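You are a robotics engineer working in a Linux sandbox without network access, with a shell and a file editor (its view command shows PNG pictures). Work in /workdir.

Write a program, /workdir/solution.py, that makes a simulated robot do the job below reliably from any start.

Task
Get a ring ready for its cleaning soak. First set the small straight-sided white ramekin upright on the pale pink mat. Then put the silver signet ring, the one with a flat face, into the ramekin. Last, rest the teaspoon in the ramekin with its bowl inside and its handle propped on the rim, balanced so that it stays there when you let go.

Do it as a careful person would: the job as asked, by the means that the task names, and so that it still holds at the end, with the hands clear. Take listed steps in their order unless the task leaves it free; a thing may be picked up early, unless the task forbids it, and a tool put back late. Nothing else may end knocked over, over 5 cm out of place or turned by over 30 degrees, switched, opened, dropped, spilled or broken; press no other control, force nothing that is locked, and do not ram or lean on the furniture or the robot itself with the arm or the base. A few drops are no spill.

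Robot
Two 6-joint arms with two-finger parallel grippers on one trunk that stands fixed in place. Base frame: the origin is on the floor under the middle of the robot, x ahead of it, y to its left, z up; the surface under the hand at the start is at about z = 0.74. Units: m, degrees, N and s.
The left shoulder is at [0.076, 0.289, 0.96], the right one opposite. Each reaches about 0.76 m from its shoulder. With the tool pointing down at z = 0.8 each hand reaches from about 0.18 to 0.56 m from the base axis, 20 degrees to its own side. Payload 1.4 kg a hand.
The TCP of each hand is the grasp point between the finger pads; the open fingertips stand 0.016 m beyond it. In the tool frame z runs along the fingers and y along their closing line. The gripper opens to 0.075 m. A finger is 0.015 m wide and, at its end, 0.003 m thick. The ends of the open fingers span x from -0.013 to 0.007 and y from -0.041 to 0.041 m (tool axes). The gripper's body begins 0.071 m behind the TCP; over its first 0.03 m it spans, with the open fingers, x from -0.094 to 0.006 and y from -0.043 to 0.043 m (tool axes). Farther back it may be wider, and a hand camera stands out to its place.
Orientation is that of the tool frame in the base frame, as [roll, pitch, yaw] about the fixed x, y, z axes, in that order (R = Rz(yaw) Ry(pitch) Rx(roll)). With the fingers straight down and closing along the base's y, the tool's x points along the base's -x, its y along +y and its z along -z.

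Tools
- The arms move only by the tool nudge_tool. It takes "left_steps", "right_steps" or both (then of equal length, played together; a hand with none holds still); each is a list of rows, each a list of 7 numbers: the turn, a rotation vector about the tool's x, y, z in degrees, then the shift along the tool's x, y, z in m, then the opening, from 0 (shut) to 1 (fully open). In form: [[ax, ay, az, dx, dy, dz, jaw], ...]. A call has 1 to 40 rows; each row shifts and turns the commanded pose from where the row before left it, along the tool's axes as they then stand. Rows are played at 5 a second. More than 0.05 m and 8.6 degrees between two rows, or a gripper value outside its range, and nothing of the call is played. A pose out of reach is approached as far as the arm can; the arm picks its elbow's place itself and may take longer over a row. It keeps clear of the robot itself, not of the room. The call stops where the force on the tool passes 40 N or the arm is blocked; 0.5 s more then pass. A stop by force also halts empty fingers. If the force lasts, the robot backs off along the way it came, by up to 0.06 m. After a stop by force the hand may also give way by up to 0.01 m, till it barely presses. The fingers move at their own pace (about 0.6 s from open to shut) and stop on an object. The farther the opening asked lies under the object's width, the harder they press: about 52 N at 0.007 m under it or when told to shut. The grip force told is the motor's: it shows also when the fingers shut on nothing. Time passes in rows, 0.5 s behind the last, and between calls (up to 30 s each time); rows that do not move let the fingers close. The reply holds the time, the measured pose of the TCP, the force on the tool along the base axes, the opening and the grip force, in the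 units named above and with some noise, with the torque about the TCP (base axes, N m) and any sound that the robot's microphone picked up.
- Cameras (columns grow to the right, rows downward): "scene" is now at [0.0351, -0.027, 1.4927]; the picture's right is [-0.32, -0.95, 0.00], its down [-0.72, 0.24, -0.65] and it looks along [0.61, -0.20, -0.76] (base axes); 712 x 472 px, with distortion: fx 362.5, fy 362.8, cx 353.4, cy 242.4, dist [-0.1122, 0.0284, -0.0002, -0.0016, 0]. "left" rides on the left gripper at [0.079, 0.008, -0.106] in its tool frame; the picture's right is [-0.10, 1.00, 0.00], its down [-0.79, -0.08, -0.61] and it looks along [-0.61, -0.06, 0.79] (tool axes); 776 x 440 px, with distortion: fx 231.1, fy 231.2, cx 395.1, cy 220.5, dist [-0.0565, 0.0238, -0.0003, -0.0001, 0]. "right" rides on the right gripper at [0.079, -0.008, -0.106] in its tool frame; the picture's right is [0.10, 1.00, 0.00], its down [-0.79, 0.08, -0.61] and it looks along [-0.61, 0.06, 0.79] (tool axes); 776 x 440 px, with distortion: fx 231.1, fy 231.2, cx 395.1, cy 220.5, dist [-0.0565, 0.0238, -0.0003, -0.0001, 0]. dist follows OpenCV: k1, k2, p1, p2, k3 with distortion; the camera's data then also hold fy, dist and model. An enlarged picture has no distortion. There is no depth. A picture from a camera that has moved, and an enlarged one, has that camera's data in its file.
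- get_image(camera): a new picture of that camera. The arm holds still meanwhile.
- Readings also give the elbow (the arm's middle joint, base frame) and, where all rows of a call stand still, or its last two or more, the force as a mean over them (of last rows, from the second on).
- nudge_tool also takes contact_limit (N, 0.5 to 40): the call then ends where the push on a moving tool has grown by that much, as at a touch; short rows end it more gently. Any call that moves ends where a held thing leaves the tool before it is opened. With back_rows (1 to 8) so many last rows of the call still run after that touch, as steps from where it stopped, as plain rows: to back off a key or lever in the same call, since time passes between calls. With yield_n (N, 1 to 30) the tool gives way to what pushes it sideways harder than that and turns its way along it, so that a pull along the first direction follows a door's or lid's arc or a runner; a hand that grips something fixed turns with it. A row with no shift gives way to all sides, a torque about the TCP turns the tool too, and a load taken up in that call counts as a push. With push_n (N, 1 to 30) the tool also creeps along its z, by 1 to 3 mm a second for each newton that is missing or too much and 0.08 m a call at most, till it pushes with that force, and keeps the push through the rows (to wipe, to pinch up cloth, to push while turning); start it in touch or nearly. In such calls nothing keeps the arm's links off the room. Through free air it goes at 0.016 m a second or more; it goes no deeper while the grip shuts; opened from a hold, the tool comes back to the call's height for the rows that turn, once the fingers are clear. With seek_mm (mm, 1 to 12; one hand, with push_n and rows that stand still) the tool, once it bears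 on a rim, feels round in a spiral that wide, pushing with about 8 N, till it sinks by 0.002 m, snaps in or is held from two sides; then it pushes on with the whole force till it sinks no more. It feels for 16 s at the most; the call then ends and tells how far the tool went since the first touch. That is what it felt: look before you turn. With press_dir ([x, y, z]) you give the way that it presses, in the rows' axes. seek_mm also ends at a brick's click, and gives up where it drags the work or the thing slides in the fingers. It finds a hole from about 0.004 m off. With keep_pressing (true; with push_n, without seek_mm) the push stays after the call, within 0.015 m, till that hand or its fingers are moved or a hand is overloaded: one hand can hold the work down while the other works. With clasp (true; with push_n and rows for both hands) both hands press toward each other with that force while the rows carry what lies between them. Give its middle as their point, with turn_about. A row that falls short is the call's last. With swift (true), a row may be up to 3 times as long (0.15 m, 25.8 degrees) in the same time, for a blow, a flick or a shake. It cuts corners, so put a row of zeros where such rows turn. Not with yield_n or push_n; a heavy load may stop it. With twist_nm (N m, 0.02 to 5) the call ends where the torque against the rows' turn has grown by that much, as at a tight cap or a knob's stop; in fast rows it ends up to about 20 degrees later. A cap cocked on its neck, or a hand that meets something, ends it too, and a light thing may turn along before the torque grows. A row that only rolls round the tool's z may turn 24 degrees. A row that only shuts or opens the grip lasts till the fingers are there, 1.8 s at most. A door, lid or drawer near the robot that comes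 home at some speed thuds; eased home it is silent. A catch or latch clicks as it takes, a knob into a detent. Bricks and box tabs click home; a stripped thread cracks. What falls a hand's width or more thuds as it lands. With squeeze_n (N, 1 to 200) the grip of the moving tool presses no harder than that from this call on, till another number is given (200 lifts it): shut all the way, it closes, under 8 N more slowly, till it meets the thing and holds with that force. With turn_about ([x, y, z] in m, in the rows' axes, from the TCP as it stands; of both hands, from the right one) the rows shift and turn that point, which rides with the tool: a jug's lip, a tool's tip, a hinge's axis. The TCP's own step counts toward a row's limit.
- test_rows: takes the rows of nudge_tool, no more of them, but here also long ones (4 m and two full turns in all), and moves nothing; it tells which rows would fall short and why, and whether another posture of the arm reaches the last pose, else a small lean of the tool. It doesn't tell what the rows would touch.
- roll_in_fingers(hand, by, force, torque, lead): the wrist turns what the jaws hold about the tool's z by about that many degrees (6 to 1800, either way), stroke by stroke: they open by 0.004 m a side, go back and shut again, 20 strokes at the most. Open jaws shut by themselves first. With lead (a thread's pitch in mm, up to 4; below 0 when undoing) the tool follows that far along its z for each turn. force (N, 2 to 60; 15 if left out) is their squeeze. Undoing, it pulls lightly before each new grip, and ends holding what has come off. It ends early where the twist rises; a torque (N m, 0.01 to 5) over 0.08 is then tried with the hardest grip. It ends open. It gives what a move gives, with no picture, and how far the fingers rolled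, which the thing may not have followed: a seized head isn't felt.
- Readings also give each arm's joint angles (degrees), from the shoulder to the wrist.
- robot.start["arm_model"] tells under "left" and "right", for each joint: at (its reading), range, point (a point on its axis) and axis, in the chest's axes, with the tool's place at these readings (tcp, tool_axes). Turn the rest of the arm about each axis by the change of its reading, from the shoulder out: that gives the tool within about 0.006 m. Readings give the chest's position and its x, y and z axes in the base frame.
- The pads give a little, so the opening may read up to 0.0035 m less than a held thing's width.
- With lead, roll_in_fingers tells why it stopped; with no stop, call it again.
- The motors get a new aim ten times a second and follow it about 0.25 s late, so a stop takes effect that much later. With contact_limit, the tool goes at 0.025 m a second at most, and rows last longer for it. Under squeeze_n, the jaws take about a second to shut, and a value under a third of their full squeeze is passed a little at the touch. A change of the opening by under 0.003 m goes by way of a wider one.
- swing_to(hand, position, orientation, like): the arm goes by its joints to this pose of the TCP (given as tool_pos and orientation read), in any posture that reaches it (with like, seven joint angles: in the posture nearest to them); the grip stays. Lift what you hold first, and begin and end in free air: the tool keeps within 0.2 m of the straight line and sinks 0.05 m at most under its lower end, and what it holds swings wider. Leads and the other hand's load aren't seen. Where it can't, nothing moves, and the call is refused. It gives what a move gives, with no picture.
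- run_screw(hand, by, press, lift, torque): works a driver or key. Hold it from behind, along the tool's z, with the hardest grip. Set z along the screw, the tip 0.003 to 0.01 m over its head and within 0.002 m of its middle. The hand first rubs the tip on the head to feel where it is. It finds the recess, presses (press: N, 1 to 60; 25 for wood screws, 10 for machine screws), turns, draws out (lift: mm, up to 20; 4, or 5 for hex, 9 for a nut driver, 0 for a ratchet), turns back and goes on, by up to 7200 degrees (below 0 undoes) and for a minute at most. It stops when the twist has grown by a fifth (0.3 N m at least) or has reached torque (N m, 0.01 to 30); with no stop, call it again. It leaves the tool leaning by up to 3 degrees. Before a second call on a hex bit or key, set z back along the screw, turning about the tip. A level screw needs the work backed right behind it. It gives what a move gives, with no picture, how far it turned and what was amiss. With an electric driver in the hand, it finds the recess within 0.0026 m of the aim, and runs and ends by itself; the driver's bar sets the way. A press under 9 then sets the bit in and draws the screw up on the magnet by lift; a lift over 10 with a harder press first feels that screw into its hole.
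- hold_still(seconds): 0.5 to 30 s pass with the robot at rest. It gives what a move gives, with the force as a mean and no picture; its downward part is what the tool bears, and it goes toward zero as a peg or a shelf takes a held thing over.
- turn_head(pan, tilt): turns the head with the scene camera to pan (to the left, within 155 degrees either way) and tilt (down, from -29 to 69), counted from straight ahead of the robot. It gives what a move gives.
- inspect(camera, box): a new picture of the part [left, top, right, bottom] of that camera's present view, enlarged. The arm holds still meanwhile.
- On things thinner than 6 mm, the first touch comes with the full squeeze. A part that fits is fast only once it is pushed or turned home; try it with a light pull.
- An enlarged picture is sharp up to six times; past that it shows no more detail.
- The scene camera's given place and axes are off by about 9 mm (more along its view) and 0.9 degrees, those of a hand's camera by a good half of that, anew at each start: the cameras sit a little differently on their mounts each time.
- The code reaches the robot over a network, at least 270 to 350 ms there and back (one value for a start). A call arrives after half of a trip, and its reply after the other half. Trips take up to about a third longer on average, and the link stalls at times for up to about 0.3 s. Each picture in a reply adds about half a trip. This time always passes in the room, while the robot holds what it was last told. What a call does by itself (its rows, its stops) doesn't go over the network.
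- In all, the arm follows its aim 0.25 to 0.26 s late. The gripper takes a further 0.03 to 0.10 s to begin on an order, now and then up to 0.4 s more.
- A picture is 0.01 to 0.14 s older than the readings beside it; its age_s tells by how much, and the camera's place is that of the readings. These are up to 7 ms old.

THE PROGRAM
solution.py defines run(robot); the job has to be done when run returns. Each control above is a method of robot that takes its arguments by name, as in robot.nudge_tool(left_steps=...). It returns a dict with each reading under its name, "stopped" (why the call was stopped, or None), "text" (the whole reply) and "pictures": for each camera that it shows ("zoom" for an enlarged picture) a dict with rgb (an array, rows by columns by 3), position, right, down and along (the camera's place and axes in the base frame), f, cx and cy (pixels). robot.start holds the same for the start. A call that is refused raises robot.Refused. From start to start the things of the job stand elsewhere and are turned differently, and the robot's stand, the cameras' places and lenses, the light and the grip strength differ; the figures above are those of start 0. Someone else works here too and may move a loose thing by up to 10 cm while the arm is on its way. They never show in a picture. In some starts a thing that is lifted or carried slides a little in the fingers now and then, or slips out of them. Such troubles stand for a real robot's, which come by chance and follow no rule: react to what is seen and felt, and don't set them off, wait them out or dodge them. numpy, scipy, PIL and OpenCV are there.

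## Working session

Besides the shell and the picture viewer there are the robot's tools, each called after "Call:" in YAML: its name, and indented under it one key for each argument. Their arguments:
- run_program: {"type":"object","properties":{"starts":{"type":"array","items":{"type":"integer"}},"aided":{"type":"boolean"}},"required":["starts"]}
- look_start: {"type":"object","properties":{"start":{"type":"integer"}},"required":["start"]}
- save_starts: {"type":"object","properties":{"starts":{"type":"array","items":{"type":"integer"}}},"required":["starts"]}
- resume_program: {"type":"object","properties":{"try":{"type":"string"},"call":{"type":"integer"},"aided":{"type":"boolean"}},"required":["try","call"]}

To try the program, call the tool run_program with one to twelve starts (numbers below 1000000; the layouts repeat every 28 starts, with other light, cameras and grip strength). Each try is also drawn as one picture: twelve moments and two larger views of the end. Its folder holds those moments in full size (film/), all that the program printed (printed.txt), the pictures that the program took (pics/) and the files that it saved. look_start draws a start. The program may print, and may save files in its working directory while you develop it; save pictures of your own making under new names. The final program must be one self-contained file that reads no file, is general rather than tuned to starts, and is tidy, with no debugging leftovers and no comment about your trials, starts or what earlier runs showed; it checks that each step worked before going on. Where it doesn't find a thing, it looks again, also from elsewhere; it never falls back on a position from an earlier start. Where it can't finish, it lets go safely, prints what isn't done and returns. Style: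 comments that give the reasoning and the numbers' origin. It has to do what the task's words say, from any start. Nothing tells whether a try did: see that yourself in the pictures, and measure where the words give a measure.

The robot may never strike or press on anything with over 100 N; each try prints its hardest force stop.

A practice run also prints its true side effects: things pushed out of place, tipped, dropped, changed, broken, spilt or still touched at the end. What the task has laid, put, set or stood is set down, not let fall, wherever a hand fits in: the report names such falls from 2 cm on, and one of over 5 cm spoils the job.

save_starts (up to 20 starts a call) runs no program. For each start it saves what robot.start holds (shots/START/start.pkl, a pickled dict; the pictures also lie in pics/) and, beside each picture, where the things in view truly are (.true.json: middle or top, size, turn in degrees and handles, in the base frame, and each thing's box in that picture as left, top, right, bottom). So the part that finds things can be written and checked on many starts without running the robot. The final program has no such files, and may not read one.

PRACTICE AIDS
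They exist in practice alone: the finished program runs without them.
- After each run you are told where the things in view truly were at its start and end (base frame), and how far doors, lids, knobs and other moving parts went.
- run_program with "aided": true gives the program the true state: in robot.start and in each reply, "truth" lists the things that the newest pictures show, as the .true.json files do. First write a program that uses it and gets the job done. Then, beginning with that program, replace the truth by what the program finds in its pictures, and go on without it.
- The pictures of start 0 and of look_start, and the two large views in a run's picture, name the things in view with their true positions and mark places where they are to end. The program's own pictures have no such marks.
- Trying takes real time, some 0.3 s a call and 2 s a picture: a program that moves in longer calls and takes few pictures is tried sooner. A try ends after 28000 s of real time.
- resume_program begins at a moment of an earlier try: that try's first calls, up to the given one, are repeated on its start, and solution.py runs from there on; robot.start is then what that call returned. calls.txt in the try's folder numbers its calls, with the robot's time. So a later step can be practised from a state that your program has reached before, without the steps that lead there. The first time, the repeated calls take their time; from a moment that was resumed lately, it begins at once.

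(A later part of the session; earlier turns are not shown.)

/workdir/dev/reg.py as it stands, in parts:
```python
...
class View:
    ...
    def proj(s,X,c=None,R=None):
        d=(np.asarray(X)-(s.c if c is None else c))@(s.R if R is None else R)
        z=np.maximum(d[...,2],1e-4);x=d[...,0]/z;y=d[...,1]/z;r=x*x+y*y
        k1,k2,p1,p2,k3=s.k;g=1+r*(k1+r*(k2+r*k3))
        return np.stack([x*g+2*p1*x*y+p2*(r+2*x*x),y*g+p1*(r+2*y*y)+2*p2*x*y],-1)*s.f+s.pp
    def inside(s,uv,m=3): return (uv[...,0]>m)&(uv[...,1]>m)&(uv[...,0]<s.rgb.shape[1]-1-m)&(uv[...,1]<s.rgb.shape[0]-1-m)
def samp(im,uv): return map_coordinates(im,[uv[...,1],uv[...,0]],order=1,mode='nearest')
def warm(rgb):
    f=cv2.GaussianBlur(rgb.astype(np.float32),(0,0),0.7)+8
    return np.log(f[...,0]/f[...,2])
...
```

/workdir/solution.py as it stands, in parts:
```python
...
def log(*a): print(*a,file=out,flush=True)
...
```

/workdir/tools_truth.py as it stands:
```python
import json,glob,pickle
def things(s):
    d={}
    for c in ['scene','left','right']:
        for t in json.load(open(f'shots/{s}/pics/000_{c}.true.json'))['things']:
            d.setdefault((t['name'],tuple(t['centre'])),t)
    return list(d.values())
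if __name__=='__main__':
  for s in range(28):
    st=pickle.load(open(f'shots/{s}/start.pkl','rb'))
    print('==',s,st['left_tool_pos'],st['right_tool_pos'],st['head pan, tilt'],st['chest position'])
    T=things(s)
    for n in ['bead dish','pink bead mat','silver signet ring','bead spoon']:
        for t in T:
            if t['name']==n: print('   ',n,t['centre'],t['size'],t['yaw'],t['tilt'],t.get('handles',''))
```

View /workdir/v/m.jpg

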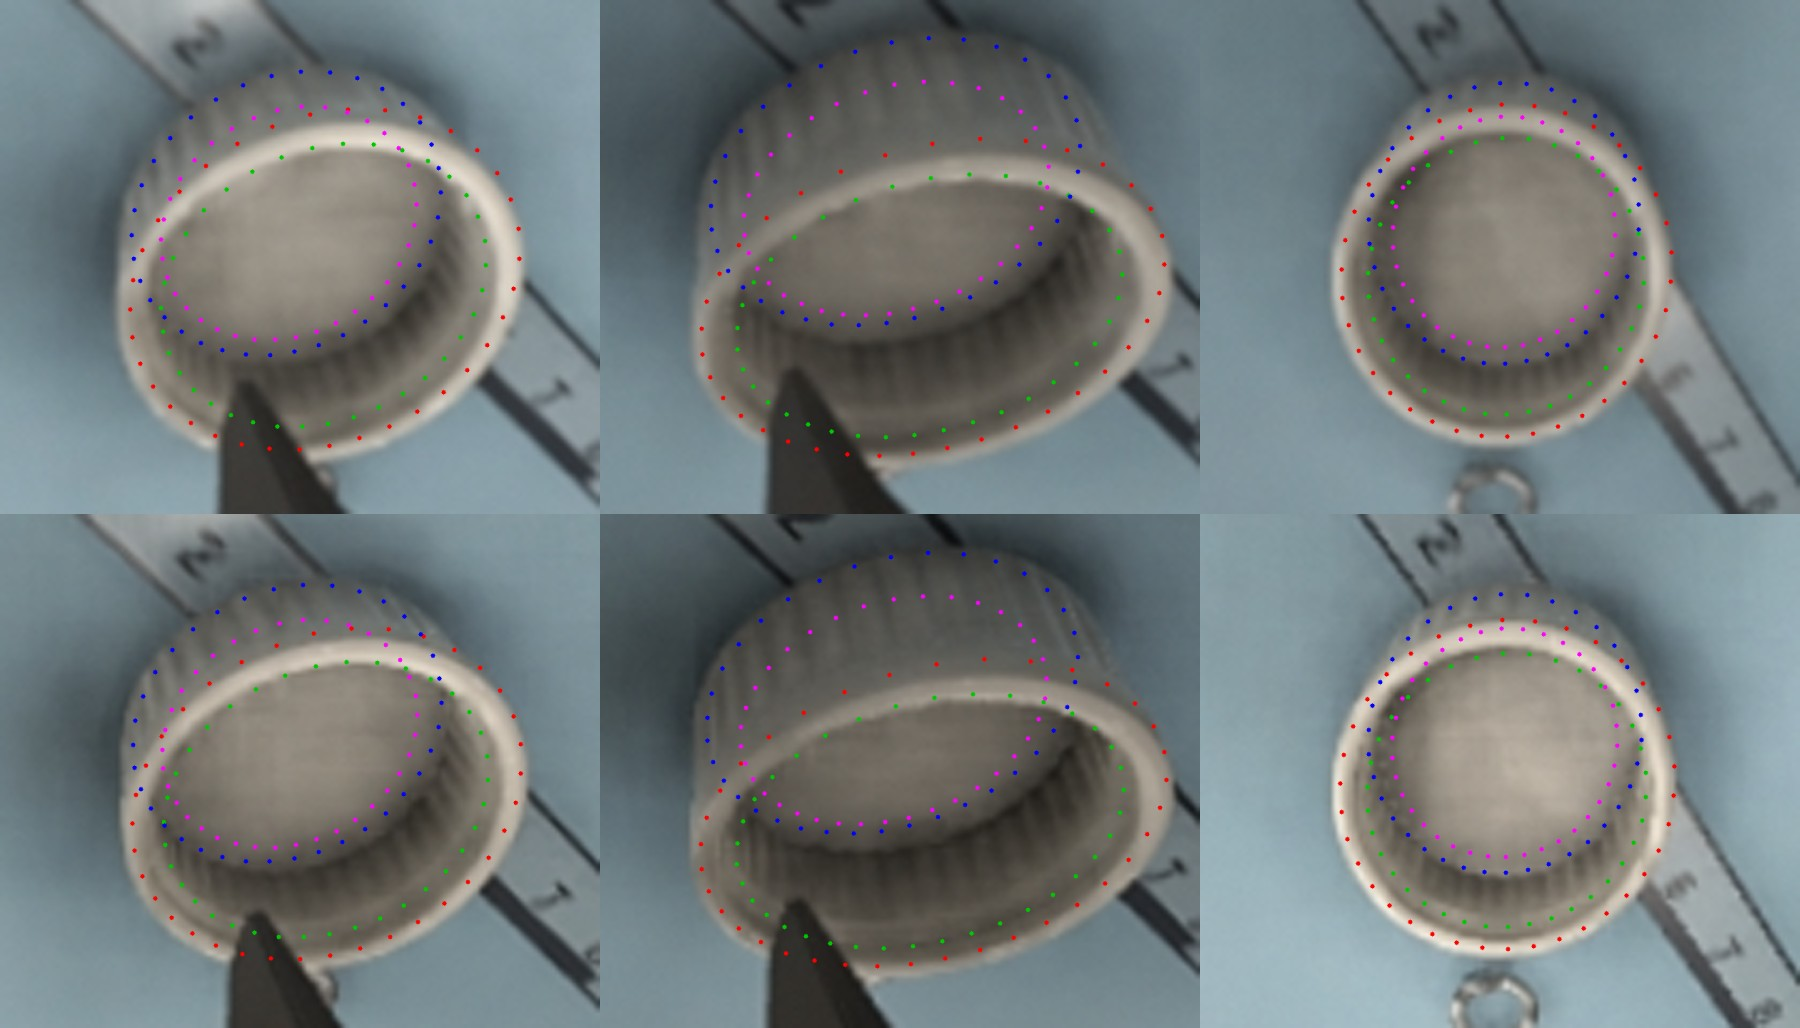

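```bash
cd /workdir; cat > /tmp/t.py <<'E'
import sys,pickle; sys.path.insert(0,'/workdir'); sys.path.insert(0,'/workdir/dev')
from reg import *
np.set_printoptions(precision=4,suppress=True,linewidth=150)
P=pickle.load(open('runs/006_start3/P.pkl','rb'))
pic=P['ring1']; V=View(pic); p,Rt=pic['tool'][2:]; w=0.0449
c=Rt.T@(V.c-p); R=Rt.T@V.R
g=cv2.GaussianBlur(V.rgb[...,2].astype(np.float32),(0,0),0.8); m=(g<85).astype(np.uint8); m=cv2.morphologyEx(m,cv2.MORPH_OPEN,np.ones((5,5)))
n,lab=cv2.connectedComponents(m)
ray=lambda u,v:R@np.r_[(np.array([u,v])-V.pp)/V.f,1]
F=[]
for seed in ((230,430),(570,430)):
    k=lab[seed[1],seed[0]]; ys,xs=np.nonzero(lab==k); top=ys.min(); F.append((k,top,xs[ys<top+4].mean()))
print(F)
ap=[np.array([0.007,s*(w/2+0.0015),0.016]) for s in(-1,1)]
f=lambda d:np.concatenate([V.proj(a,c+d,R)-[u,t-0.5] for a,(k,t,u) in zip(ap,F)])
r=least_squares(f,np.zeros(3),x_scale=0.001); print(r.x,r.fun); c=c+r.x
for (k,top,u),s in zip(F,(-1,1)):
    for v in range(top+3,440,14):
        xs=np.nonzero(lab[v]==k)[0]; o,i=(xs.min()-.5,xs.max()+.5) if s<0 else (xs.max()+.5,xs.min()-.5)
        d=ray(o,v); X=c+d*(0.007-c[0])/d[0]; d=ray(i,v); Y=c+d*(s*w/2-c[1])/d[1]
        print(s,'outer: up %.1f thick %.1f'%((0.016-X[2])*1e3,(s*X[1]-w/2)*1e3),' inner: up %.1f x %.1f'%((0.016-Y[2])*1e3,Y[0]*1e3))
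# side view of the left finger
pic=P['sidez']; V=View(pic); p,Rt=pic['tool'][:2]
c=Rt.T@(V.c-p); R=Rt.T@V.R
for uv in ((1213-776,262),(1197-776,261),(1180-776,285),(1150-776,315),(1110-776,342),(1070-776,357),(1030-776,365),(1215-776,385)):
    d=R@np.r_[(np.array(uv)-V.pp)/V.f,1]; X=c+d*(-0.002-c[1])/d[1]; print(uv,X*1e3)
E
python3 /tmp/t.py
```

```text
[(np.int32(12), np.int64(221), np.float64(276.4761904761905)), (np.int32(2), np.int64(0), np.float64(253.25))]
[ 153682.082    50744.9584 -341322.9366] [ -11.6131 -110.5      11.6132  110.5   ]
-1 outer: up 98127319.4 thick -15721908.9  inner: up -81432519.0 x -112466955.7
-1 outer: up 107885776.6 thick -13885213.3  inner: up -81749609.1 x -123258106.1
-1 outer: up 117120818.4 thick -12147032.8  inner: up -82075604.7 x -134352329.0
-1 outer: up 125826888.4 thick -10826932.6  inner: up -82410886.5 x -145762573.8
-1 outer: up 134136890.0 thick -9254750.1  inner: up -77228275.3 x -153511856.8
-1 outer: up 142034273.4 thick -7760631.5  inner: up -72032936.8 x -161280170.3
-1 outer: up 149549025.8 thick -6338903.4  inner: up -61560583.9 x -164969528.3
-1 outer: up 156852764.5 thick -3804374.0  inner: up -56400671.1 x -172670328.5
-1 outer: up 163876162.0 thick -816270.7  inner: up -51228204.3 x -180389864.7
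-1 outer: up 170567613.3 thick 2030606.1  inner: up -41092748.3 x -183824160.4
-1 outer: up 176950108.1 thick 4746037.5  inner: up -35955577.5 x -191476944.2
-1 outer: up 183044561.3 thick 7338921.6  inner: up -26099177.7 x -194748945.4
-1 outer: up 188870041.6 thick 9817371.2  inner: up -16466082.6 x -197946816.8
-1 outer: up 194443970.7 thick 12188798.4  inner: up -7048788.5 x -201073049.3
-1 outer: up 199782297.8 thick 14459988.7  inner: up 2159875.9 x -204130023.6
-1 outer: up 204899651.5 thick 16637166.0  inner: up 11166767.6 x -207120016.0
1 outer: up -157434301.2 thick -22741158.5  inner: up 48809749.5 x 62795199.6
1 outer: up -132967462.9 thick -12676683.3  inner: up 21940730.2 x 49400735.1
1 outer: up -110492620.0 thick -2808266.7  inner: up -11145205.3 x 32907078.0
1 outer: up -89619290.0 thick 6356946.0  inner: up -52888027.6 x 12097879.6
1 outer: up -70323726.8 thick 15414566.2  inner: up -112412590.5 x -16878590.6
1 outer: up -52037991.2 thick 22858414.5  inner: up -187912380.0 x -54390753.0
1 outer: up -35183013.5 thick 30806720.2  inner: up -296471946.5 x -108328705.8
1 outer: up -19256947.2 thick 37782573.7  inner: up -465892308.1 x -192505418.7
1 outer: up -4189937.1 thick 43867884.2  inner: up -767287168.4 x -342253822.0
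1 outer: up 9886711.2 thick 50048760.7  inner: up -1453243942.4 x -683072280.3
1 outer: up 23069770.0 thick 56322304.1  inner: up -4556792255.3 x -2225074038.2
1 outer: up 35613499.3 thick 61816643.7  inner: up 5737575347.8 x 2880707144.2
1 outer: up 47400912.1 thick 67438720.7  inner: up 2139160486.5 x 1098786930.1
1 outer: up 58500360.5 thick 73182984.8  inner: up 1409266583.7 x 737346476.5
1 outer: up 68902362.3 thick 79450872.4  inner: up 1112174081.0 x 591558788.0
1 outer: up 79198193.4 thick 83032652.8  inner: up 920749879.0 x 495435017.0
1 outer: up 88858982.3 thick 87212395.0  inner: up 809508131.3 x 440348561.9
1 outer: up 98059811.8 thick 91193135.7  inner: up 727912111.9 x 399248620.5
1 outer: up 103232401.9 thick 119536845.8  inner: up 675912564.1 x 374192587.4
1 outer: up 112026650.1 thick 121148111.6  inner: up 630074344.0 x 350961416.6
1 outer: up 120409301.5 thick 122683965.4  inner: up 596466104.4 x 334374285.1
1 outer: up 128455436.6 thick 123791504.0  inner: up 567575646.0 x 319687367.7
1 outer: up 136094388.8 thick 125199293.6  inner: up 543983672.1 x 307694017.9
1 outer: up 143399339.0 thick 126545529.6  inner: up 533517507.2 x 305176987.1
1 outer: up 150352390.7 thick 128170082.5  inner: up 530668084.8 x 308630215.6
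1 outer: up 156905224.3 thick 130715789.2  inner: up 527822014.2 x 312079382.1
1 outer: up 163199042.1 thick 133160871.1  inner: up 523839219.3 x 314488666.7
1 outer: up 169215498.4 thick 135829113.7  inner: up 519910165.3 x 316865442.4
1 outer: up 175037058.1 thick 138084435.7  inner: up 517110363.8 x 320261319.9
1 outer: up 180611304.1 thick 140562595.0  inner: up 512208986.6 x 321524063.3
1 outer: up 186011799.7 thick 142648954.7  inner: up 508434786.6 x 323807164.1
1 outer: up 191190888.9 thick 144957042.2  inner: up 504710174.5 x 326060268.1
(437, 262) [ 3.6483 -2.     28.1311]
(421, 261) [-6.7621 -2.     28.7192]
(404, 285) [-17.1034  -2.      11.8487]
(374, 315) [-35.0955  -2.      -8.5893]
(334, 342) [-58.8835  -2.     -26.5615]
(294, 357) [-82.988   -2.     -36.6626]
(254, 365) [-107.5843   -2.      -42.3848]
(439, 385) [  6.4542  -2.     -50.5783]
```

```bash
cd /workdir; sed -i 's/g<85/g<62/' /tmp/t.py; python3 /tmp/t.py | head -36
```

```text
[(np.int32(13), np.int64(222), np.float64(276.75)), (np.int32(16), np.int64(243), np.float64(537.6))]
[0.0026 0.0003 0.0022] [ 0.0386 -0.459  -0.0394  0.4684]
-1 outer: up 1.5 thick 2.6  inner: up -0.6 x 5.9
-1 outer: up 6.3 thick 3.5  inner: up 0.8 x 3.8
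-1 outer: up 10.8 thick 4.2  inner: up 0.8 x 0.7
-1 outer: up 15.1 thick 5.0  inner: up 2.2 x -1.5
-1 outer: up 19.1 thick 5.8  inner: up 3.7 x -3.6
-1 outer: up 23.0 thick 6.4  inner: up 5.1 x -5.8
-1 outer: up 26.7 thick 7.2  inner: up 6.6 x -8.0
-1 outer: up 30.3 thick 8.6  inner: up 9.4 x -9.0
-1 outer: up 33.7 thick 9.9  inner: up 10.9 x -11.2
-1 outer: up 36.9 thick 11.3  inner: up 12.4 x -13.3
-1 outer: up 40.1 thick 12.6  inner: up 13.8 x -15.5
-1 outer: up 43.0 thick 13.9  inner: up 16.6 x -16.4
-1 outer: up 45.9 thick 15.1  inner: up 19.3 x -17.3
-1 outer: up 48.6 thick 16.3  inner: up 21.9 x -18.2
-1 outer: up 51.2 thick 17.4  inner: up 25.7 x -17.9
-1 outer: up 53.7 thick 18.5  inner: up 27.1 x -20.0
1 outer: up 0.8 thick 2.7  inner: up 1.3 x 7.0
1 outer: up 5.3 thick 3.5  inner: up 5.0 x 6.5
1 outer: up 9.5 thick 4.3  inner: up 9.3 x 6.4
1 outer: up 13.6 thick 4.8  inner: up 12.1 x 5.4
1 outer: up 17.5 thick 5.6  inner: up 13.0 x 3.0
1 outer: up 21.1 thick 6.2  inner: up 15.7 x 2.1
1 outer: up 24.7 thick 6.9  inner: up 19.0 x 1.6
1 outer: up 28.0 thick 7.8  inner: up 21.6 x 0.7
1 outer: up 31.2 thick 9.1  inner: up 25.2 x 0.8
1 outer: up 34.2 thick 10.4  inner: up 29.1 x 1.3
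1 outer: up 37.1 thick 11.6  inner: up 30.5 x -0.5
1 outer: up 39.9 thick 12.8  inner: up 32.8 x -1.3
1 outer: up 42.6 thick 13.9  inner: up 35.5 x -1.7
1 outer: up 45.2 thick 15.0  inner: up 37.7 x -2.4
(437, 262) [ 3.6483 -2.     28.1311]
(421, 261) [-6.7621 -2.     28.7192]
(404, 285) [-17.1034  -2.      11.8487]
(374, 315) [-35.0955  -2.      -8.5893]
```

```bash
cd /workdir; cat > /tmp/t.py <<'E'
import sys,pickle; sys.path.insert(0,'/workdir'); sys.path.insert(0,'/workdir/dev')
from tools_truth import things
from reg import *
np.set_printoptions(precision=2,suppress=True,linewidth=170)
for s in range(0,28):
    st=pickle.load(open(f'shots/{s}/start.pkl','rb')); T={t['name']:t for t in things(s)}; o=f'{s:2d}'
    for cam in ('scene','left','right'):
        V=View(st['pictures'][cam]); f=V.rgb.astype(float)+8; W=warm(V.rgb); G=np.log(f[...,1]/f[...,2]); M=V.rgb.max(2).astype(float); o+=' |'
        for n,k in (('blue bead mat',0.4),('pink bead mat',0.4),('blue bead mat',0.62)):
            t=T[n]; a=np.radians(t['yaw']); g=np.linspace(-k,k,25); A,B=[z.ravel() for z in np.meshgrid(g,g)]
            if k>.5: m=B<-0.56; A,B=A[m],B[m]
            X=np.array(t['centre'])+np.outer(A*t['size'][0],[np.cos(a),np.sin(a),0])+np.outer(B*t['size'][1],[-np.sin(a),np.cos(a),0])
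            uv=V.proj(X); uv=uv[V.inside(uv)]; uv=uv[samp(M,uv)>95]
            o+=' %5.2f/%3d'%(np.median(samp(W,uv)),np.median(samp(M,uv))) if len(uv)>15 else '          '
    print(o)
E
python3 /tmp/t.py
```

```text
 0 | -0.20/208  0.05/249  0.50/226 | -0.19/194  0.06/229  0.55/209 | -0.19/201  0.05/241  0.36/217
 1 | -0.20/181  0.06/223  0.55/210 | -0.23/196  0.04/236  0.49/222 | -0.22/208  0.05/251  0.50/237
 2 | -0.12/206  0.12/248  0.56/239 | -0.18/223  0.04/242  0.43/232 | -0.17/248  0.00/254  0.46/254
 3 | -0.19/181  0.08/214  0.29/187 | -0.18/209  0.08/251  0.54/241 | -0.19/192  0.08/216  0.56/214
 4 | -0.26/210  0.01/236  0.44/223 | -0.22/165  0.05/191  0.52/186 | -0.21/182  0.05/218  0.53/204
 5 | -0.21/204  0.04/245  0.43/231 | -0.14/254 -0.00/255  0.32/254 | -0.22/248 -0.00/254  0.34/255
 6 | -0.23/182  0.02/225  0.39/209 | -0.25/168  0.02/220  0.38/215 | -0.18/175  0.08/242  0.50/229
 7 | -0.18/174  0.10/212  0.34/189 | -0.22/190  0.05/215  0.52/204 | -0.18/184  0.10/218  0.47/206
 8 | -0.24/171  0.04/207  0.42/195 | -0.26/182  0.02/204  0.46/198 | -0.26/165  0.01/194  0.49/186
 9 | -0.19/186  0.08/220  0.54/207 | -0.15/181  0.11/218  0.59/208 | -0.23/209  0.03/240  0.47/225
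10 | -0.15/202  0.10/228  0.42/220 | -0.16/215  0.08/240  0.53/243 | -0.15/206  0.09/230  0.55/236
11 | -0.22/190  0.05/213  0.52/206 | -0.23/204  0.04/219  0.49/220 | -0.21/228  0.03/254  0.52/248
12 | -0.21/186  0.06/217  0.54/203 | -0.15/169  0.12/197  0.60/195 | -0.11/167  0.15/220  0.59/194
13 | -0.20/190  0.07/214  0.50/200 | -0.19/166  0.09/186  0.55/175 | -0.21/189  0.06/216 -0.20/198
14 | -0.20/166  0.06/199  0.49/177 | -0.21/213  0.05/249  0.50/225 | -0.18/183  0.08/233  0.55/204
15 | -0.13/179  0.14/227  0.60/211 | -0.21/199  0.06/230  0.53/215 | -0.16/189  0.11/227  0.58/212
16 | -0.29/179 -0.01/219  0.43/210 | -0.18/143  0.09/189  0.46/173 | -0.31/152 -0.04/192  0.23/171
17 | -0.36/213 -0.07/241  0.26/195 | -0.32/235 -0.03/254  0.37/221 | -0.13/254  0.00/255  0.34/254
18 | -0.22/183  0.05/211  0.40/195 | -0.17/221  0.08/254  0.58/243 | -0.19/182  0.07/223 -0.19/204
19 | -0.19/185  0.07/226  0.53/220 | -0.18/202  0.08/244  0.51/242 | -0.12/221  0.06/254  0.54/254
20 | -0.09/160  0.19/199  0.62/191 | -0.12/171  0.15/212  0.63/197 | -0.16/192  0.11/229  0.56/220
21 | -0.22/244  0.00/254  0.43/253 | -0.24/211  0.01/234  0.48/217 | -0.23/233  0.00/254  0.48/250
22 | -0.19/160  0.09/187  0.55/203 | -0.13/152  0.15/187  0.60/205 | -0.20/150  0.09/184  0.13/181
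23 | -0.18/174  0.09/211  0.50/186 | -0.27/221 -0.00/245  0.46/218 | -0.26/188  0.01/210  0.36/184
24 | -0.17/156  0.11/202  0.59/185 | -0.20/204  0.08/244  0.54/225 | -0.16/195  0.10/243  0.55/223
25 | -0.23/160  0.04/181  0.51/169 | -0.17/172  0.10/214  0.58/193 | -0.16/188  0.11/227  0.60/215
26 | -0.27/204  0.01/215  0.37/200 | -0.08/172  0.20/227  0.44/212 | -0.18/219  0.06/254  0.52/244
27 | -0.21/188  0.06/205  0.46/202 | -0.21/173  0.06/190  0.52/185 | -0.25/194  0.03/200  0.51/196
```

```bash
mkdir -p /workdir/src; cd /workdir/src; cat > a_head.py <<'E'
"""Ramekin onto the pink mat, signet ring into it, teaspoon propped on its rim.

The program goes round one loop: park the arms, survey the bench with the head camera,
and do the first step that the survey shows to be undone. A slip or a thing that has been
moved merely ends the present round, and the last round is the check of the finished job.

The arms' readings are some millimetres and degrees off, so the two mats serve as
landmarks: each hand picture is fitted to their edges, which tells where that hand truly is.

Units are m and degrees. A pose is [x, y, z, heading, tilt, lean] in the base frame.
A hand's pose is that of the point between its fingertips. With all angles at zero the
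fingers point down, close along y and have their camera on the -x side; tilt swings the
fingertips away from the camera's side, and lean lowers one finger against the other.
"""
from collections import namedtuple
from itertools import product

import cv2
import numpy as np
from scipy.ndimage import distance_transform_edt, map_coordinates, maximum_filter
from scipy.optimize import least_squares
from scipy.spatial.transform import Rotation


class Setback(Exception):
    """A step did not go as planned, and the bench has to be looked at afresh."""


# ---------------------------------------------------------------- geometry

def turn(vector):
    """Rotation matrix of a rotation vector."""
    return Rotation.from_rotvec(vector, degrees=True).as_matrix()


def turn_vector(matrix):
    return Rotation.from_matrix(matrix).as_rotvec(degrees=True)


def wrap(angle):
    return (angle + 180) % 360 - 180


def bearing(offset):
    return np.degrees(np.arctan2(offset[..., 1], offset[..., 0]))


def apart(a, b):
    """Distance as seen from above."""
    return np.linalg.norm(np.asarray(a)[..., :2] - np.asarray(b)[..., :2], axis=-1)


def grid(*values):
    """All combinations of the values given for each coordinate, one to a row."""
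    return np.array(list(product(*map(np.atleast_1d, values))), float)


def frame(pose):
    """Rotation matrices of poses. Like the next four, it takes arrays of poses too."""
    angles = np.reshape(pose, (-1, 6))[:, [3, 5, 4]] * [1, 1, -1]
    matrices = Rotation.from_euler('ZXY', angles, degrees=True).as_matrix()
    return matrices.reshape(*np.shape(pose)[:-1], 3, 3)


def as_pose(position, matrix):
    angles = Rotation.from_matrix(matrix.reshape(-1, 3, 3)).as_euler('ZXY', degrees=True)
    return np.concatenate([position, (angles[:, [0, 2, 1]] * [1, -1, 1]).reshape(position.shape)], -1)


def compose(a, b):
    """Pose b, given in the frame of pose a, in the base frame."""
    return as_pose(a[..., :3] + (frame(a) @ b[..., :3, None])[..., 0], frame(a) @ frame(b))


def invert(pose):
    back = frame(pose).swapaxes(-1, -2)
    return as_pose(-(back @ pose[..., :3, None])[..., 0], back)


def place(pose, points):
    """Points, given in the frame of a pose, in the base frame."""
    moved = points.reshape(-1, 3) @ frame(pose).swapaxes(-1, -2) + pose[..., None, :3]
    return moved.reshape(pose.shape[:-1] + points.shape)


def raised(pose, height):
    return pose + np.array([0, 0, height, 0, 0, 0])


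def edges(corners, step):
    """Points along a line of corners, each paired with one just ahead to give its direction.

    Outlines run counter-clockwise as the camera sees them.
    """
    corners, pairs = np.asarray(corners, float), []
    for a, b in zip(corners, corners[1:]):
        length = np.linalg.norm(b - a)
        count = max(1, round(length / step))
        at = a + np.outer((np.arange(count) + 0.5) / count, b - a)
        pairs.append(np.stack([at, at + 1e-4 * (b - a) / length], 1))
    return np.concatenate(pairs)


def circle(radius, z, count):
    angle = np.linspace(0, 2 * np.pi, count + 1)
    return edges(np.c_[radius * np.cos(angle), radius * np.sin(angle), np.full(count + 1, z)], 1)


# ---------------------------------------------------------------- measures
# Sizes of the things and of the fingers were measured in calibrated close-up pictures.

TABLE, MAT = 0.740, 0.744                       # heights of the bench top and of the mats' tops
MAT_SIZES = np.array([[0.360, 0.245], [0.325, 0.275]])                      # blue, pink
RIM, FLOOR = 0.035, 0.005                       # the ramekin's rim and floor above its foot
RIM_INSIDE, RIM_OUTSIDE, FLOOR_RADIUS = 0.032, 0.037, 0.030

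# A finger, by height above its end: its thickness, and how far its slanting back edge
# reaches in x. Its straight front edge stands at x = FRONT.
FINGER = np.array([[0.000, 0.0025, 0.005], [0.015, 0.005, 0.014], [0.027, 0.0072, 0.023],
                   [0.040, 0.0126, 0.036], [0.055, 0.019, 0.057], [0.087, 0.030, 0.095]])
FRONT = -0.006
FULL_OPENING = 0.075
CAMERA_BOX = grid([-0.105, -0.055], [-0.03, 0.03], [0.10, 0.15])
TIP = np.array([0.001, 0.0, 0.016])             # between the fingertips, in the tool frame
DOWN = np.diag([-1.0, 1.0, -1.0])               # the tool frame at zero angles


def finger_corners(opening):
    """Corners of the fingers' cross-sections in the hand's frame, as [finger, level, corner]."""
    return np.array([[[(x, side * (opening / 2 + out), up) for x in (FRONT, back) for out in (0, thick)]
                      for up, thick, back in FINGER] for side in (-1, 1)])


def mat_edges(size):
    return edges(np.array([[1, 1, 0], [-1, 1, 0], [-1, -1, 0], [1, -1, 0], [1, 1, 0]]) * [*size / 2, 0], 0.006)


# The teaspoon as it lies, from the bowl's tip to the handle's end: x from the middle of
# the bowl, half the width, and the height of the edge.
SPOON_PROFILE = np.array([
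    [-0.023, 0.002, 0.0075], [-0.019, 0.0072, 0.008], [-0.010, 0.012, 0.009], [0.001, 0.014, 0.010],
    [0.011, 0.0127, 0.011], [0.018, 0.009, 0.0115], [0.023, 0.003, 0.012], [0.034, 0.002, 0.012],
    [0.046, 0.0024, 0.0105], [0.066, 0.003, 0.006], [0.086, 0.004, 0.003], [0.108, 0.0043, 0.002],
    [0.114, 0.003, 0.003], [0.116, 0.000, 0.003]])


def spoon_edges(profile):
    return np.concatenate([edges(profile * [1, -1, 1], 0.003), edges(profile[::-1], 0.003)])


# parts: pieces of the outline that must all be seen, each with the way that brightness
#     steps outward across it (0 on mirror-like metal, where it may go either way)
# level: height of the first part; round: whether every heading looks the same
Shape = namedtuple('Shape', 'parts level round')
RAMEKIN_SHAPE = Shape([(circle(RIM_INSIDE, 0.034, 60), 1), (circle(RIM_OUTSIDE, 0.034, 60), -1)], 0.034, True)
RING_SHAPE = Shape([(circle(0.0122, 0.003, 40), 0), (circle(0.009, 0.003, 32), 0)], 0.003, True)
SPOON_SHAPE = Shape([(spoon_edges(SPOON_PROFILE[:7]), 0), (spoon_edges(SPOON_PROFILE[6:]), 0)], 0.010, False)
E
cat > b_eyes.py <<'E'


# ---------------------------------------------------------------- pictures

def sample(image, pixels):
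    return map_coordinates(image, [pixels[..., 1], pixels[..., 0]], order=1, cval=np.nan)


class View:
    """A picture with its camera. Fits correct position and axes; clear is 0 behind the fingers."""

    def __init__(self, picture):
        self.rgb = np.asarray(picture['rgb'], np.float32)
        self.clear = np.ones(self.rgb.shape[:2], np.float32)
        self.position = np.array(picture['position'], float)
        axes = np.column_stack([picture['right'], picture['down'], picture['along']])
        self.axes = Rotation.from_matrix(axes).as_matrix()
        self.focal = np.array([picture['f'], picture.get('fy', picture['f'])])
        self.middle = np.array([picture['cx'], picture['cy']])
        self.distortion = picture.get('dist', np.zeros(5))

    def project(self, points, position=None, axes=None):
        """Pixels of points, optionally for another place of the camera (OpenCV's lens model)."""
        if position is None:
            position, axes = self.position, self.axes
        ray = (points - position) @ axes
        x, y = np.moveaxis(ray[..., :2] / np.maximum(ray[..., 2:], 0.01), -1, 0)
        k1, k2, p1, p2, k3 = self.distortion
        r = x * x + y * y
        radial = 1 + r * (k1 + r * (k2 + r * k3))
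        bent = [x * radial + 2 * p1 * x * y + p2 * (r + 2 * x * x),
                y * radial + 2 * p2 * x * y + p1 * (r + 2 * y * y)]
        return np.stack(bent, -1) * self.focal + self.middle

    def warmth(self):
        """log(red / blue), which shadows leave alone; nan on dark things, which are no surface.

        The blue mat reads about -0.2, the pink one 0.07 and wood 0.5, give or take 0.15 of cast.
        """
        rgb = cv2.GaussianBlur(self.rgb, (0, 0), 0.7) + 8
        return np.where(rgb.max(2) > 95, np.log(rgb[..., 0] / rgb[..., 2]), np.nan)

    def resample(self, image, points, outside):
        pixels = np.clip(self.project(points), -9, 9999).astype(np.float32)
        return cv2.remap(image, pixels, None, cv2.INTER_LINEAR, borderValue=outside)


def fit_edges(image, outline, doubt, spans, accept):
    """The parameters that lay outline(parameters) on edges where the image rises outward.

    Each round looks for the edges within a shorter span (pixels) across the outline.
    doubt is how far off each parameter may be; what the picture leaves open stays at zero.
    accept(inside, outside) sorts out edges of other things. Also returns how many points fit.
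    """
    found = np.zeros(len(doubt))
    for span in spans:
        at, ahead = outline(found * doubt).swapaxes(0, 1)
        normal = (ahead - at)[:, ::-1] * [-1, 1]
        normal /= np.linalg.norm(normal, axis=1, keepdims=True) + 1e-12
        offsets = np.arange(-span - 3, span + 3.1, 0.25)
        values = sample(image, at[:, None] + offsets[:, None] * normal[:, None])
        rise = np.where(accept(values[:, :-24], values[:, 24:]), values[:, 15:-9] - values[:, 9:-15], 0)
        rise = np.nan_to_num(rise)
        seen = rise.max(1) > 0.05
        edge = at + offsets[12:-12][rise.argmax(1), None] * normal

        def misfit(x):
            return ((outline(x * doubt)[:, 0] - edge) * normal).sum(1)[seen]

        # Neighbouring points err together, so the prior counts as much as several of them.
        scale = max(span / 6, 0.6)
        found = least_squares(lambda x: np.r_[misfit(x), 2 * x], found, f_scale=scale,
                              loss='soft_l1' if span > 15 else 'cauchy', diff_step=1e-4).x
    return found * doubt, int((np.abs(misfit(found)) < 1).sum())


def fit_mats(view, scene, doubt, spans):
    """Fit scene(parameters) = (camera position, camera axes, poses of the mats) to the mats' edges."""
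    outlines = [mat_edges(size) for size in MAT_SIZES]

    def outline(x):
        position, axes, mats = scene(x)
        points = np.concatenate([place(*pair) for pair in zip(mats, outlines)])
        # Where a mat's side faces the camera, its colour ends at the foot of that side.
        facing = np.cross(position - points[:, 0], points[:, 1] - points[:, 0])[:, 2] > 0
        points[facing, :, 2] = TABLE
        return view.project(points, position, axes)

    return fit_edges(view.warmth(), outline, np.array(doubt), spans,
                     lambda mat, wood: (wood > 0.2) & (mat < 0.28) & (wood - mat > 0.17))


def square(centre, half, pixel, z):
    """Points of a level square, as [index along x, index along y]."""
    steps = np.arange(-half, half, pixel)
    x, y = np.meshgrid(centre[0] + steps, centre[1] + steps, indexing='ij')
    return np.stack([x, y, np.full_like(x, z)], -1)


def guess_mats(view):
    """Rough poses of the mats: rectangles of their sizes that are cooler than the wood around."""
    pixel = 0.004
    points = square([0.3, 0.0], 0.7, pixel, MAT)
    warm = np.clip(np.nan_to_num(view.resample(view.warmth(), points, np.nan) - 0.28), -0.5, 0.2)
    window, mats = square([0, 0], 60.5 * pixel, pixel, 0) + [pixel / 2, pixel / 2, 0], []
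    for size in MAT_SIZES:
        best = (-np.inf, None)
        for heading in range(0, 180, 3):
            beyond = beyond_mat(np.array([0, 0, 0, heading, 0, 0.0]), size, window)
            band = np.sign(beyond) * (np.abs(beyond) < 0.016)
            score = cv2.filter2D(warm, -1, band / np.abs(band).sum(), borderType=cv2.BORDER_CONSTANT)
            if score.max() > best[0]:
                best = (score.max(), np.r_[points.reshape(-1, 3)[score.argmax()], heading, 0, 0])
        mats.append(best[1])
        # The blue mat stands out most and is found first; blanked, it leaves the pink one.
        warm[beyond_mat(best[1], size, points) < 0.004] = 0
    return np.array(mats)


def beyond_mat(mat, size, points):
    """How far points lie outside a mat; negative on it."""
    return (np.abs(((points - mat[:3]) @ frame(mat))[..., :2]) - size / 2).max(-1)


class Chart:
    """Part of a picture redrawn from above, for matching outlines by their direction.

    Directions, unlike shades, are the same under any light and on mirror-like metal.
    Places and directions in the chart are complex numbers x + iy.
    """
    PIXEL = 0.0008

    def __init__(self, view, centre, half, z):
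        self.eye, self.z = view.position, z
        self.points = square(centre, half, self.PIXEL, z)
        self.seen = cv2.erode(view.resample(view.clear, self.points, 0), np.ones((5, 5))) > 0.99
        self.seen[[0, -1]] = self.seen[:, [0, -1]] = False
        light = cv2.GaussianBlur(np.log(view.resample(view.rgb, self.points, 0) + 20), (0, 0), 0.7)
        slope = np.gradient(light, axis=0) + 1j * np.gradient(light, axis=1)
        # Slopes well under 4 % a pixel are grain and soft shadow, and hardly count.
        power = (np.abs(slope) ** 2).sum(2) + 3 * 0.04 ** 2
        self.rising = self.seen * slope.sum(2) / np.sqrt(3 * power)
        self.crossing = self.seen * (slope ** 2).sum(2) / power

    def flatten(self, points, z):
        """Where the rays to these points cross the level z."""
        ray = points - self.eye
        at = self.eye + ray * (z - self.eye[2]) / ray[..., 2:]
        return at[..., 0] + 1j * at[..., 1]

    def trace(self, outline):
        """Pixel indices and outward normals of an outline."""
        at = (self.flatten(outline, self.z) - complex(*self.points[0, 0, :2])) / self.PIXEL
        normal = 1j * (at[..., 0] - at[..., 1])
        index = [np.clip(np.rint(part), 0, len(self.seen) - 1).astype(int)
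                 for part in (at[..., 0].real, at[..., 0].imag)]
        return tuple(index), normal / np.abs(normal)

    def score(self, shape, poses, ramekin=None):
        """How well the shape fits at each pose: 0 for nothing, 1 for a perfect outline.

        Given a ramekin, the shape is taken to be in it, partly hidden by its wall.
        """
        total = 1
        for outline, sign in shape.parts:
            outline = place(poses, outline)
            index, normal = self.trace(outline)
            seen = self.seen[index]
            if ramekin is not None:
                rim = ramekin[2] + RIM
                through = np.abs(self.flatten(outline[..., 0, :], rim) - complex(*ramekin[:2]))
                seen = seen & ((through < RIM_INSIDE - 0.002) | (outline[..., 0, 2] > rim - 0.002))
            agree = sign * self.rising[index] / normal if sign else self.crossing[index] / normal ** 2
            mean = (agree.real * seen).sum(-1) / np.maximum(seen.sum(-1), 0.5 * seen.shape[-1])
            total = total * np.maximum(mean, 0)
        return total ** (1 / len(shape.parts))

    def refine(self, shape, poses, ramekin=None):
        """The best pose at or near the given ones, and its score."""
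        nearby = grid(range(-2, 3), range(-2, 3), 0, 0 if shape.round else range(-2, 3), 0, 0)
        for step in (1, 0.5, 0.25):
            best = poses[self.score(shape, poses, ramekin).argmax()]
            poses = best + step * nearby * [0.001, 0.001, 0, 1, 0, 0]
        scores = self.score(shape, poses, ramekin)
        return poses[scores.argmax()], scores.max()

    def near(self, shape, pose, reach, ramekin=None):
        """The best fit within reach of a pose, and within 12 degrees of its heading."""
        steps = np.arange(-reach, reach + 1e-4, 0.0015)
        return self.refine(shape, pose + grid(steps, steps, 0, 0 if shape.round else range(-12, 13, 3), 0, 0),
                           ramekin)

    def anywhere(self, shape, allowed):
        """Fits of a thing that lies flat, best first. Its first part alone points out where to try."""
        outline, sign = shape.parts[0]
        middle, hits = len(self.seen) // 2, 0
        for heading in [0] if shape.round else range(0, 180, 20):
            pose = raised(np.r_[self.points[middle, middle], heading, 0, 0], -shape.level)
            (i, j), normal = self.trace(place(pose, outline))
            kernel = np.zeros((101, 101), complex)
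            np.add.at(kernel, (i - middle + 50, j - middle + 50), sign * normal if sign else normal ** 2)
            field = self.rising if sign else self.crossing
            hits = np.maximum(hits, sum(cv2.filter2D(part(field).astype(np.float32), -1, part(kernel))
                                        for part in (np.real, np.imag)))
        peaks = (hits == maximum_filter(hits, 15)) & (hits > 0)
        spots = self.points[peaks][np.argsort(-hits[peaks])] - [0, 0, shape.level]
        steps = [-0.002, 0, 0.002]
        tries = grid(steps, steps, 0, 0 if shape.round else range(0, 360, 3), 0, 0)
        fits = [self.refine(shape, np.r_[spot, 0, 0, 0] + tries) for spot in spots[allowed(spots)][:20]]
        return sorted(fits, key=lambda fit: -fit[1])
E
cat a_head.py b_eyes.py > /workdir/dev/eyes.py; cd /workdir; cat > /tmp/t.py <<'E'
import sys,pickle,time; sys.path.insert(0,'/workdir'); sys.path.insert(0,'/workdir/dev')
from tools_truth import things
from eyes import *
np.set_printoptions(precision=4,suppress=True,linewidth=170)
for s in (3,31,59,15):
    T={t['name']:t for t in things(s%28)}
    pics=pickle.load(open(f'runs/005_start{s}/D.pkl','rb'))['scene'] if s!=15 else [pickle.load(open('runs/010_start15/P.pkl','rb'))['park']]
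    t=time.time(); V=View(pics[0]); m=guess_mats(V); t1=time.time()
    def scene(x):
        mm=m.copy(); mm[:,[0,1,3]]+=x[:6].reshape(2,3); return V.position+[0,0,x[6]],turn([x[7],x[8],0])@V.axes,mm
    x,n=fit_mats(V,scene,[0.05,0.05,10]*2+[0.03,3,3],(10,5,3,2))
    pos,ax,mm=scene(x); print(s,n,x[6:],t1-t,time.time()-t1)
    off=[mm[i,:2]-T[k]['centre'][:2] for i,k in enumerate(('blue bead mat','pink bead mat'))]; print(' off',off,mm[:,3])
    for k,p in enumerate(pics):
        Z=View(p); Z.position,Z.axes=pos,ax@V.axes.T@Z.axes
        for nm,sh,z in (('bead dish',RAMEKIN_SHAPE,MAT),('silver signet ring',RING_SHAPE,MAT),('bead spoon',SPOON_SHAPE,TABLE)):
            t=time.time(); C=Chart(Z,[0.45,0.05],0.33,z+sh.level); f=C.anywhere(sh,lambda p:np.ones(len(p),bool))
            c=np.array(T[nm]['centre'][:2])+off[0]
            if nm=='bead spoon': a=np.radians(T[nm]['yaw']); c=c+0.046*np.array([np.cos(a),np.sin(a)])
            print('  ',k,nm[:10],' '.join('%.2f(%.0f,%.0f,%.0f)'%(q,*(1e3*(p[:2]-c)),wrap(p[3]+180-T[nm]['yaw'])) for p,q in f[:3]),'%.1fs'%(time.time()-t))
E
python3 /tmp/t.py
```

```text
3 321 [0.014  0.0768 0.0044] 0.6169466972351074 0.06827592849731445
 off [array([ 0.0236, -0.0036]), array([ 0.0234, -0.0028])] [88.9128 88.4334]
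   0 bead dish 0.83(1,1,-119) 0.32(352,-311,-119) 0.30(325,-318,-119) 0.3s
   0 silver sig 0.38(287,-152,-72) 0.37(291,-343,-72) 0.35(-52,-147,-72) 0.2s
   0 bead spoon 0.46(-303,-37,-72) 0.44(-316,6,108) 0.43(114,218,-72) 0.8s
   1 bead dish 0.82(0,-0,-119) 0.24(-9,-2,-119) 0.16(312,-40,-119) 0.2s
   1 silver sig 0.70(-1,-1,-72) 0.34(197,-127,-72) 0.32(285,-151,-72) 0.2s
   1 bead spoon 0.72(1,-2,-0) 0.41(115,215,-67) 0.39(116,227,-66) 0.7s
   2 bead dish 0.85(-1,-1,-119) 0.30(-8,-2,-119) 0.17(-11,-68,-119) 0.2s
   2 silver sig 0.69(-1,-2,-72) 0.42(-83,145,-72) 0.32(-56,-138,-72) 0.2s
   2 bead spoon 0.48(-309,-89,-68) 0.45(-304,-42,-72) 0.43(-305,-38,-72) 0.8s
   3 bead dish 0.30(283,-321,-119) 0.23(226,-321,-119) 0.21(226,-312,-119) 0.2s
   3 silver sig 0.53(358,-389,-72) 0.46(338,-392,-72) 0.40(248,-389,-72) 0.2s
   3 bead spoon 0.37(-4,-289,112) 0.35(35,-326,124) 0.34(74,-372,-38) 0.8s
   4 bead dish 0.65(-1,-1,-119) 0.25(-60,-329,-119) 0.20(-46,-330,-119) 0.2s
   4 silver sig 0.35(-55,-148,-72) 0.35(-85,-254,-72) 0.30(-57,-125,-72) 0.2s
   4 bead spoon 0.44(-308,-110,-56) 0.41(-339,-347,42) 0.39(-370,-337,57) 0.8s
31 308 [ 0.0046 -1.1401  0.4713] 0.618065357208252 0.07198095321655273
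 off [array([ 0.0059, -0.0099]), array([-0.0034, -0.0093])] [87.5127 87.1128]
   0 bead dish 0.82(-0,1,-119) 0.29(275,-311,-119) 0.20(341,-313,-119) 0.2s
   0 silver sig 0.44(258,260,-72) 0.39(312,262,-72) 0.33(261,-33,-72) 0.2s
   0 bead spoon 0.50(-306,-37,-74) 0.49(-306,-37,-74) 0.45(-1,-7,-2) 0.8s
   1 bead dish 0.70(-1,0,-119) 0.16(310,-48,-119) 0.10(266,322,-119) 0.2s
   1 silver sig 0.65(-4,-1,-72) 0.33(193,-133,-72) 0.32(306,-114,-72) 0.2s
   1 bead spoon 0.70(-0,-8,-2) 0.36(60,287,5) 0.36(-83,-93,118) 0.8s
   2 bead dish 0.87(-2,-0,-119) 0.17(-12,-67,-119) 0.14(-10,48,-119) 0.2s
   2 silver sig 0.69(-1,-1,-72) 0.41(-79,147,-72) 0.32(-69,8,-72) 0.2s
   2 bead spoon 0.47(-312,-87,-69) 0.46(-318,11,107) 0.43(-318,13,107) 0.8s
   3 bead dish 0.20(241,-297,-119) 0.19(273,-255,-119) 0.18(305,-288,-119) 0.2s
   3 silver sig 0.35(260,-321,-72) 0.34(239,-321,-72) 0.34(193,-133,-72) 0.2s
   3 bead spoon 0.35(17,-350,-177) 0.32(-15,-291,120) 0.31(87,-144,-100) 0.8s
   4 bead dish 0.43(-2,-1,-119) 0.21(-84,-319,-119) 0.18(-68,-323,-119) 0.2s
   4 silver sig 0.38(-56,-148,-72) 0.31(-155,-313,-72) 0.29(-156,-333,-72) 0.2s
   4 bead spoon 0.40(-379,-330,56) 0.39(-356,-345,34) 0.35(-428,-141,-96) 0.7s
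59 320 [ 0.0229 -0.2595  0.2765] 0.5689332485198975 0.0602869987487793
 off [array([0.0201, 0.0022]), array([0.0205, 0.0032])] [88.9524 88.508 ]
   0 bead dish 0.83(1,1,-119) 0.27(325,-322,-119) 0.27(353,-333,-119) 0.2s
   0 silver sig 0.36(285,-151,-72) 0.36(-81,145,-72) 0.35(-77,-361,-72) 0.2s
   0 bead spoon 0.49(0,0,-0) 0.47(-369,-329,59) 0.45(-304,-37,-72) 0.7s
   1 bead dish 0.77(1,0,-119) 0.17(342,-80,-119) 0.16(312,-41,-119) 0.2s
   1 silver sig 0.64(-1,-1,-72) 0.37(197,-127,-72) 0.33(339,-168,-72) 0.2s
   1 bead spoon 0.70(-2,-1,0) 0.34(-79,-151,-90) 0.32(-254,13,116) 0.7s
   2 bead dish 0.87(0,-0,-119) 0.30(-8,-1,-119) 0.15(-9,-67,-119) 0.2s
   2 silver sig 0.68(-4,1,-72) 0.42(-83,145,-72) 0.32(-54,-148,-72) 0.2s
   2 bead spoon 0.47(-309,-88,-68) 0.46(-318,5,108) 0.45(-304,-39,-71) 0.8s
   3 bead dish 0.28(313,-334,-119) 0.23(284,-285,-119) 0.21(217,-334,-119) 0.2s
   3 silver sig 0.39(269,-399,-72) 0.36(197,-127,-72) 0.35(284,-153,-72) 0.2s
   3 bead spoon 0.40(37,-327,124) 0.39(82,-372,-92) 0.39(80,-329,123) 0.7s
   4 bead dish 0.37(-0,-1,-119) 0.21(-65,-316,-119) 0.19(-42,-334,-119) 0.2s
   4 silver sig 0.37(-55,-148,-72) 0.36(-84,-254,-72) 0.30(-54,-124,-72) 0.2s
   4 bead spoon 0.51(-369,-331,57) 0.43(-405,-375,-144) 0.37(-362,-354,33) 0.7s
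15 353 [ 0.0088 -0.27    0.0276] 0.5645813941955566 0.05930137634277344
 off [array([0.0043, 0.0092]), array([0.0036, 0.0102])] [88.9169 88.355 ]
   0 bead dish 0.77(-0,0,163) 0.36(192,-264,163) 0.30(259,-252,163) 0.2s
   0 silver sig 0.44(147,9,9) 0.42(274,-158,9) 0.39(256,-319,9) 0.2s
   0 bead spoon 0.45(-1,0,-0) 0.39(-211,-64,128) 0.37(-213,-40,126) 0.7s
```

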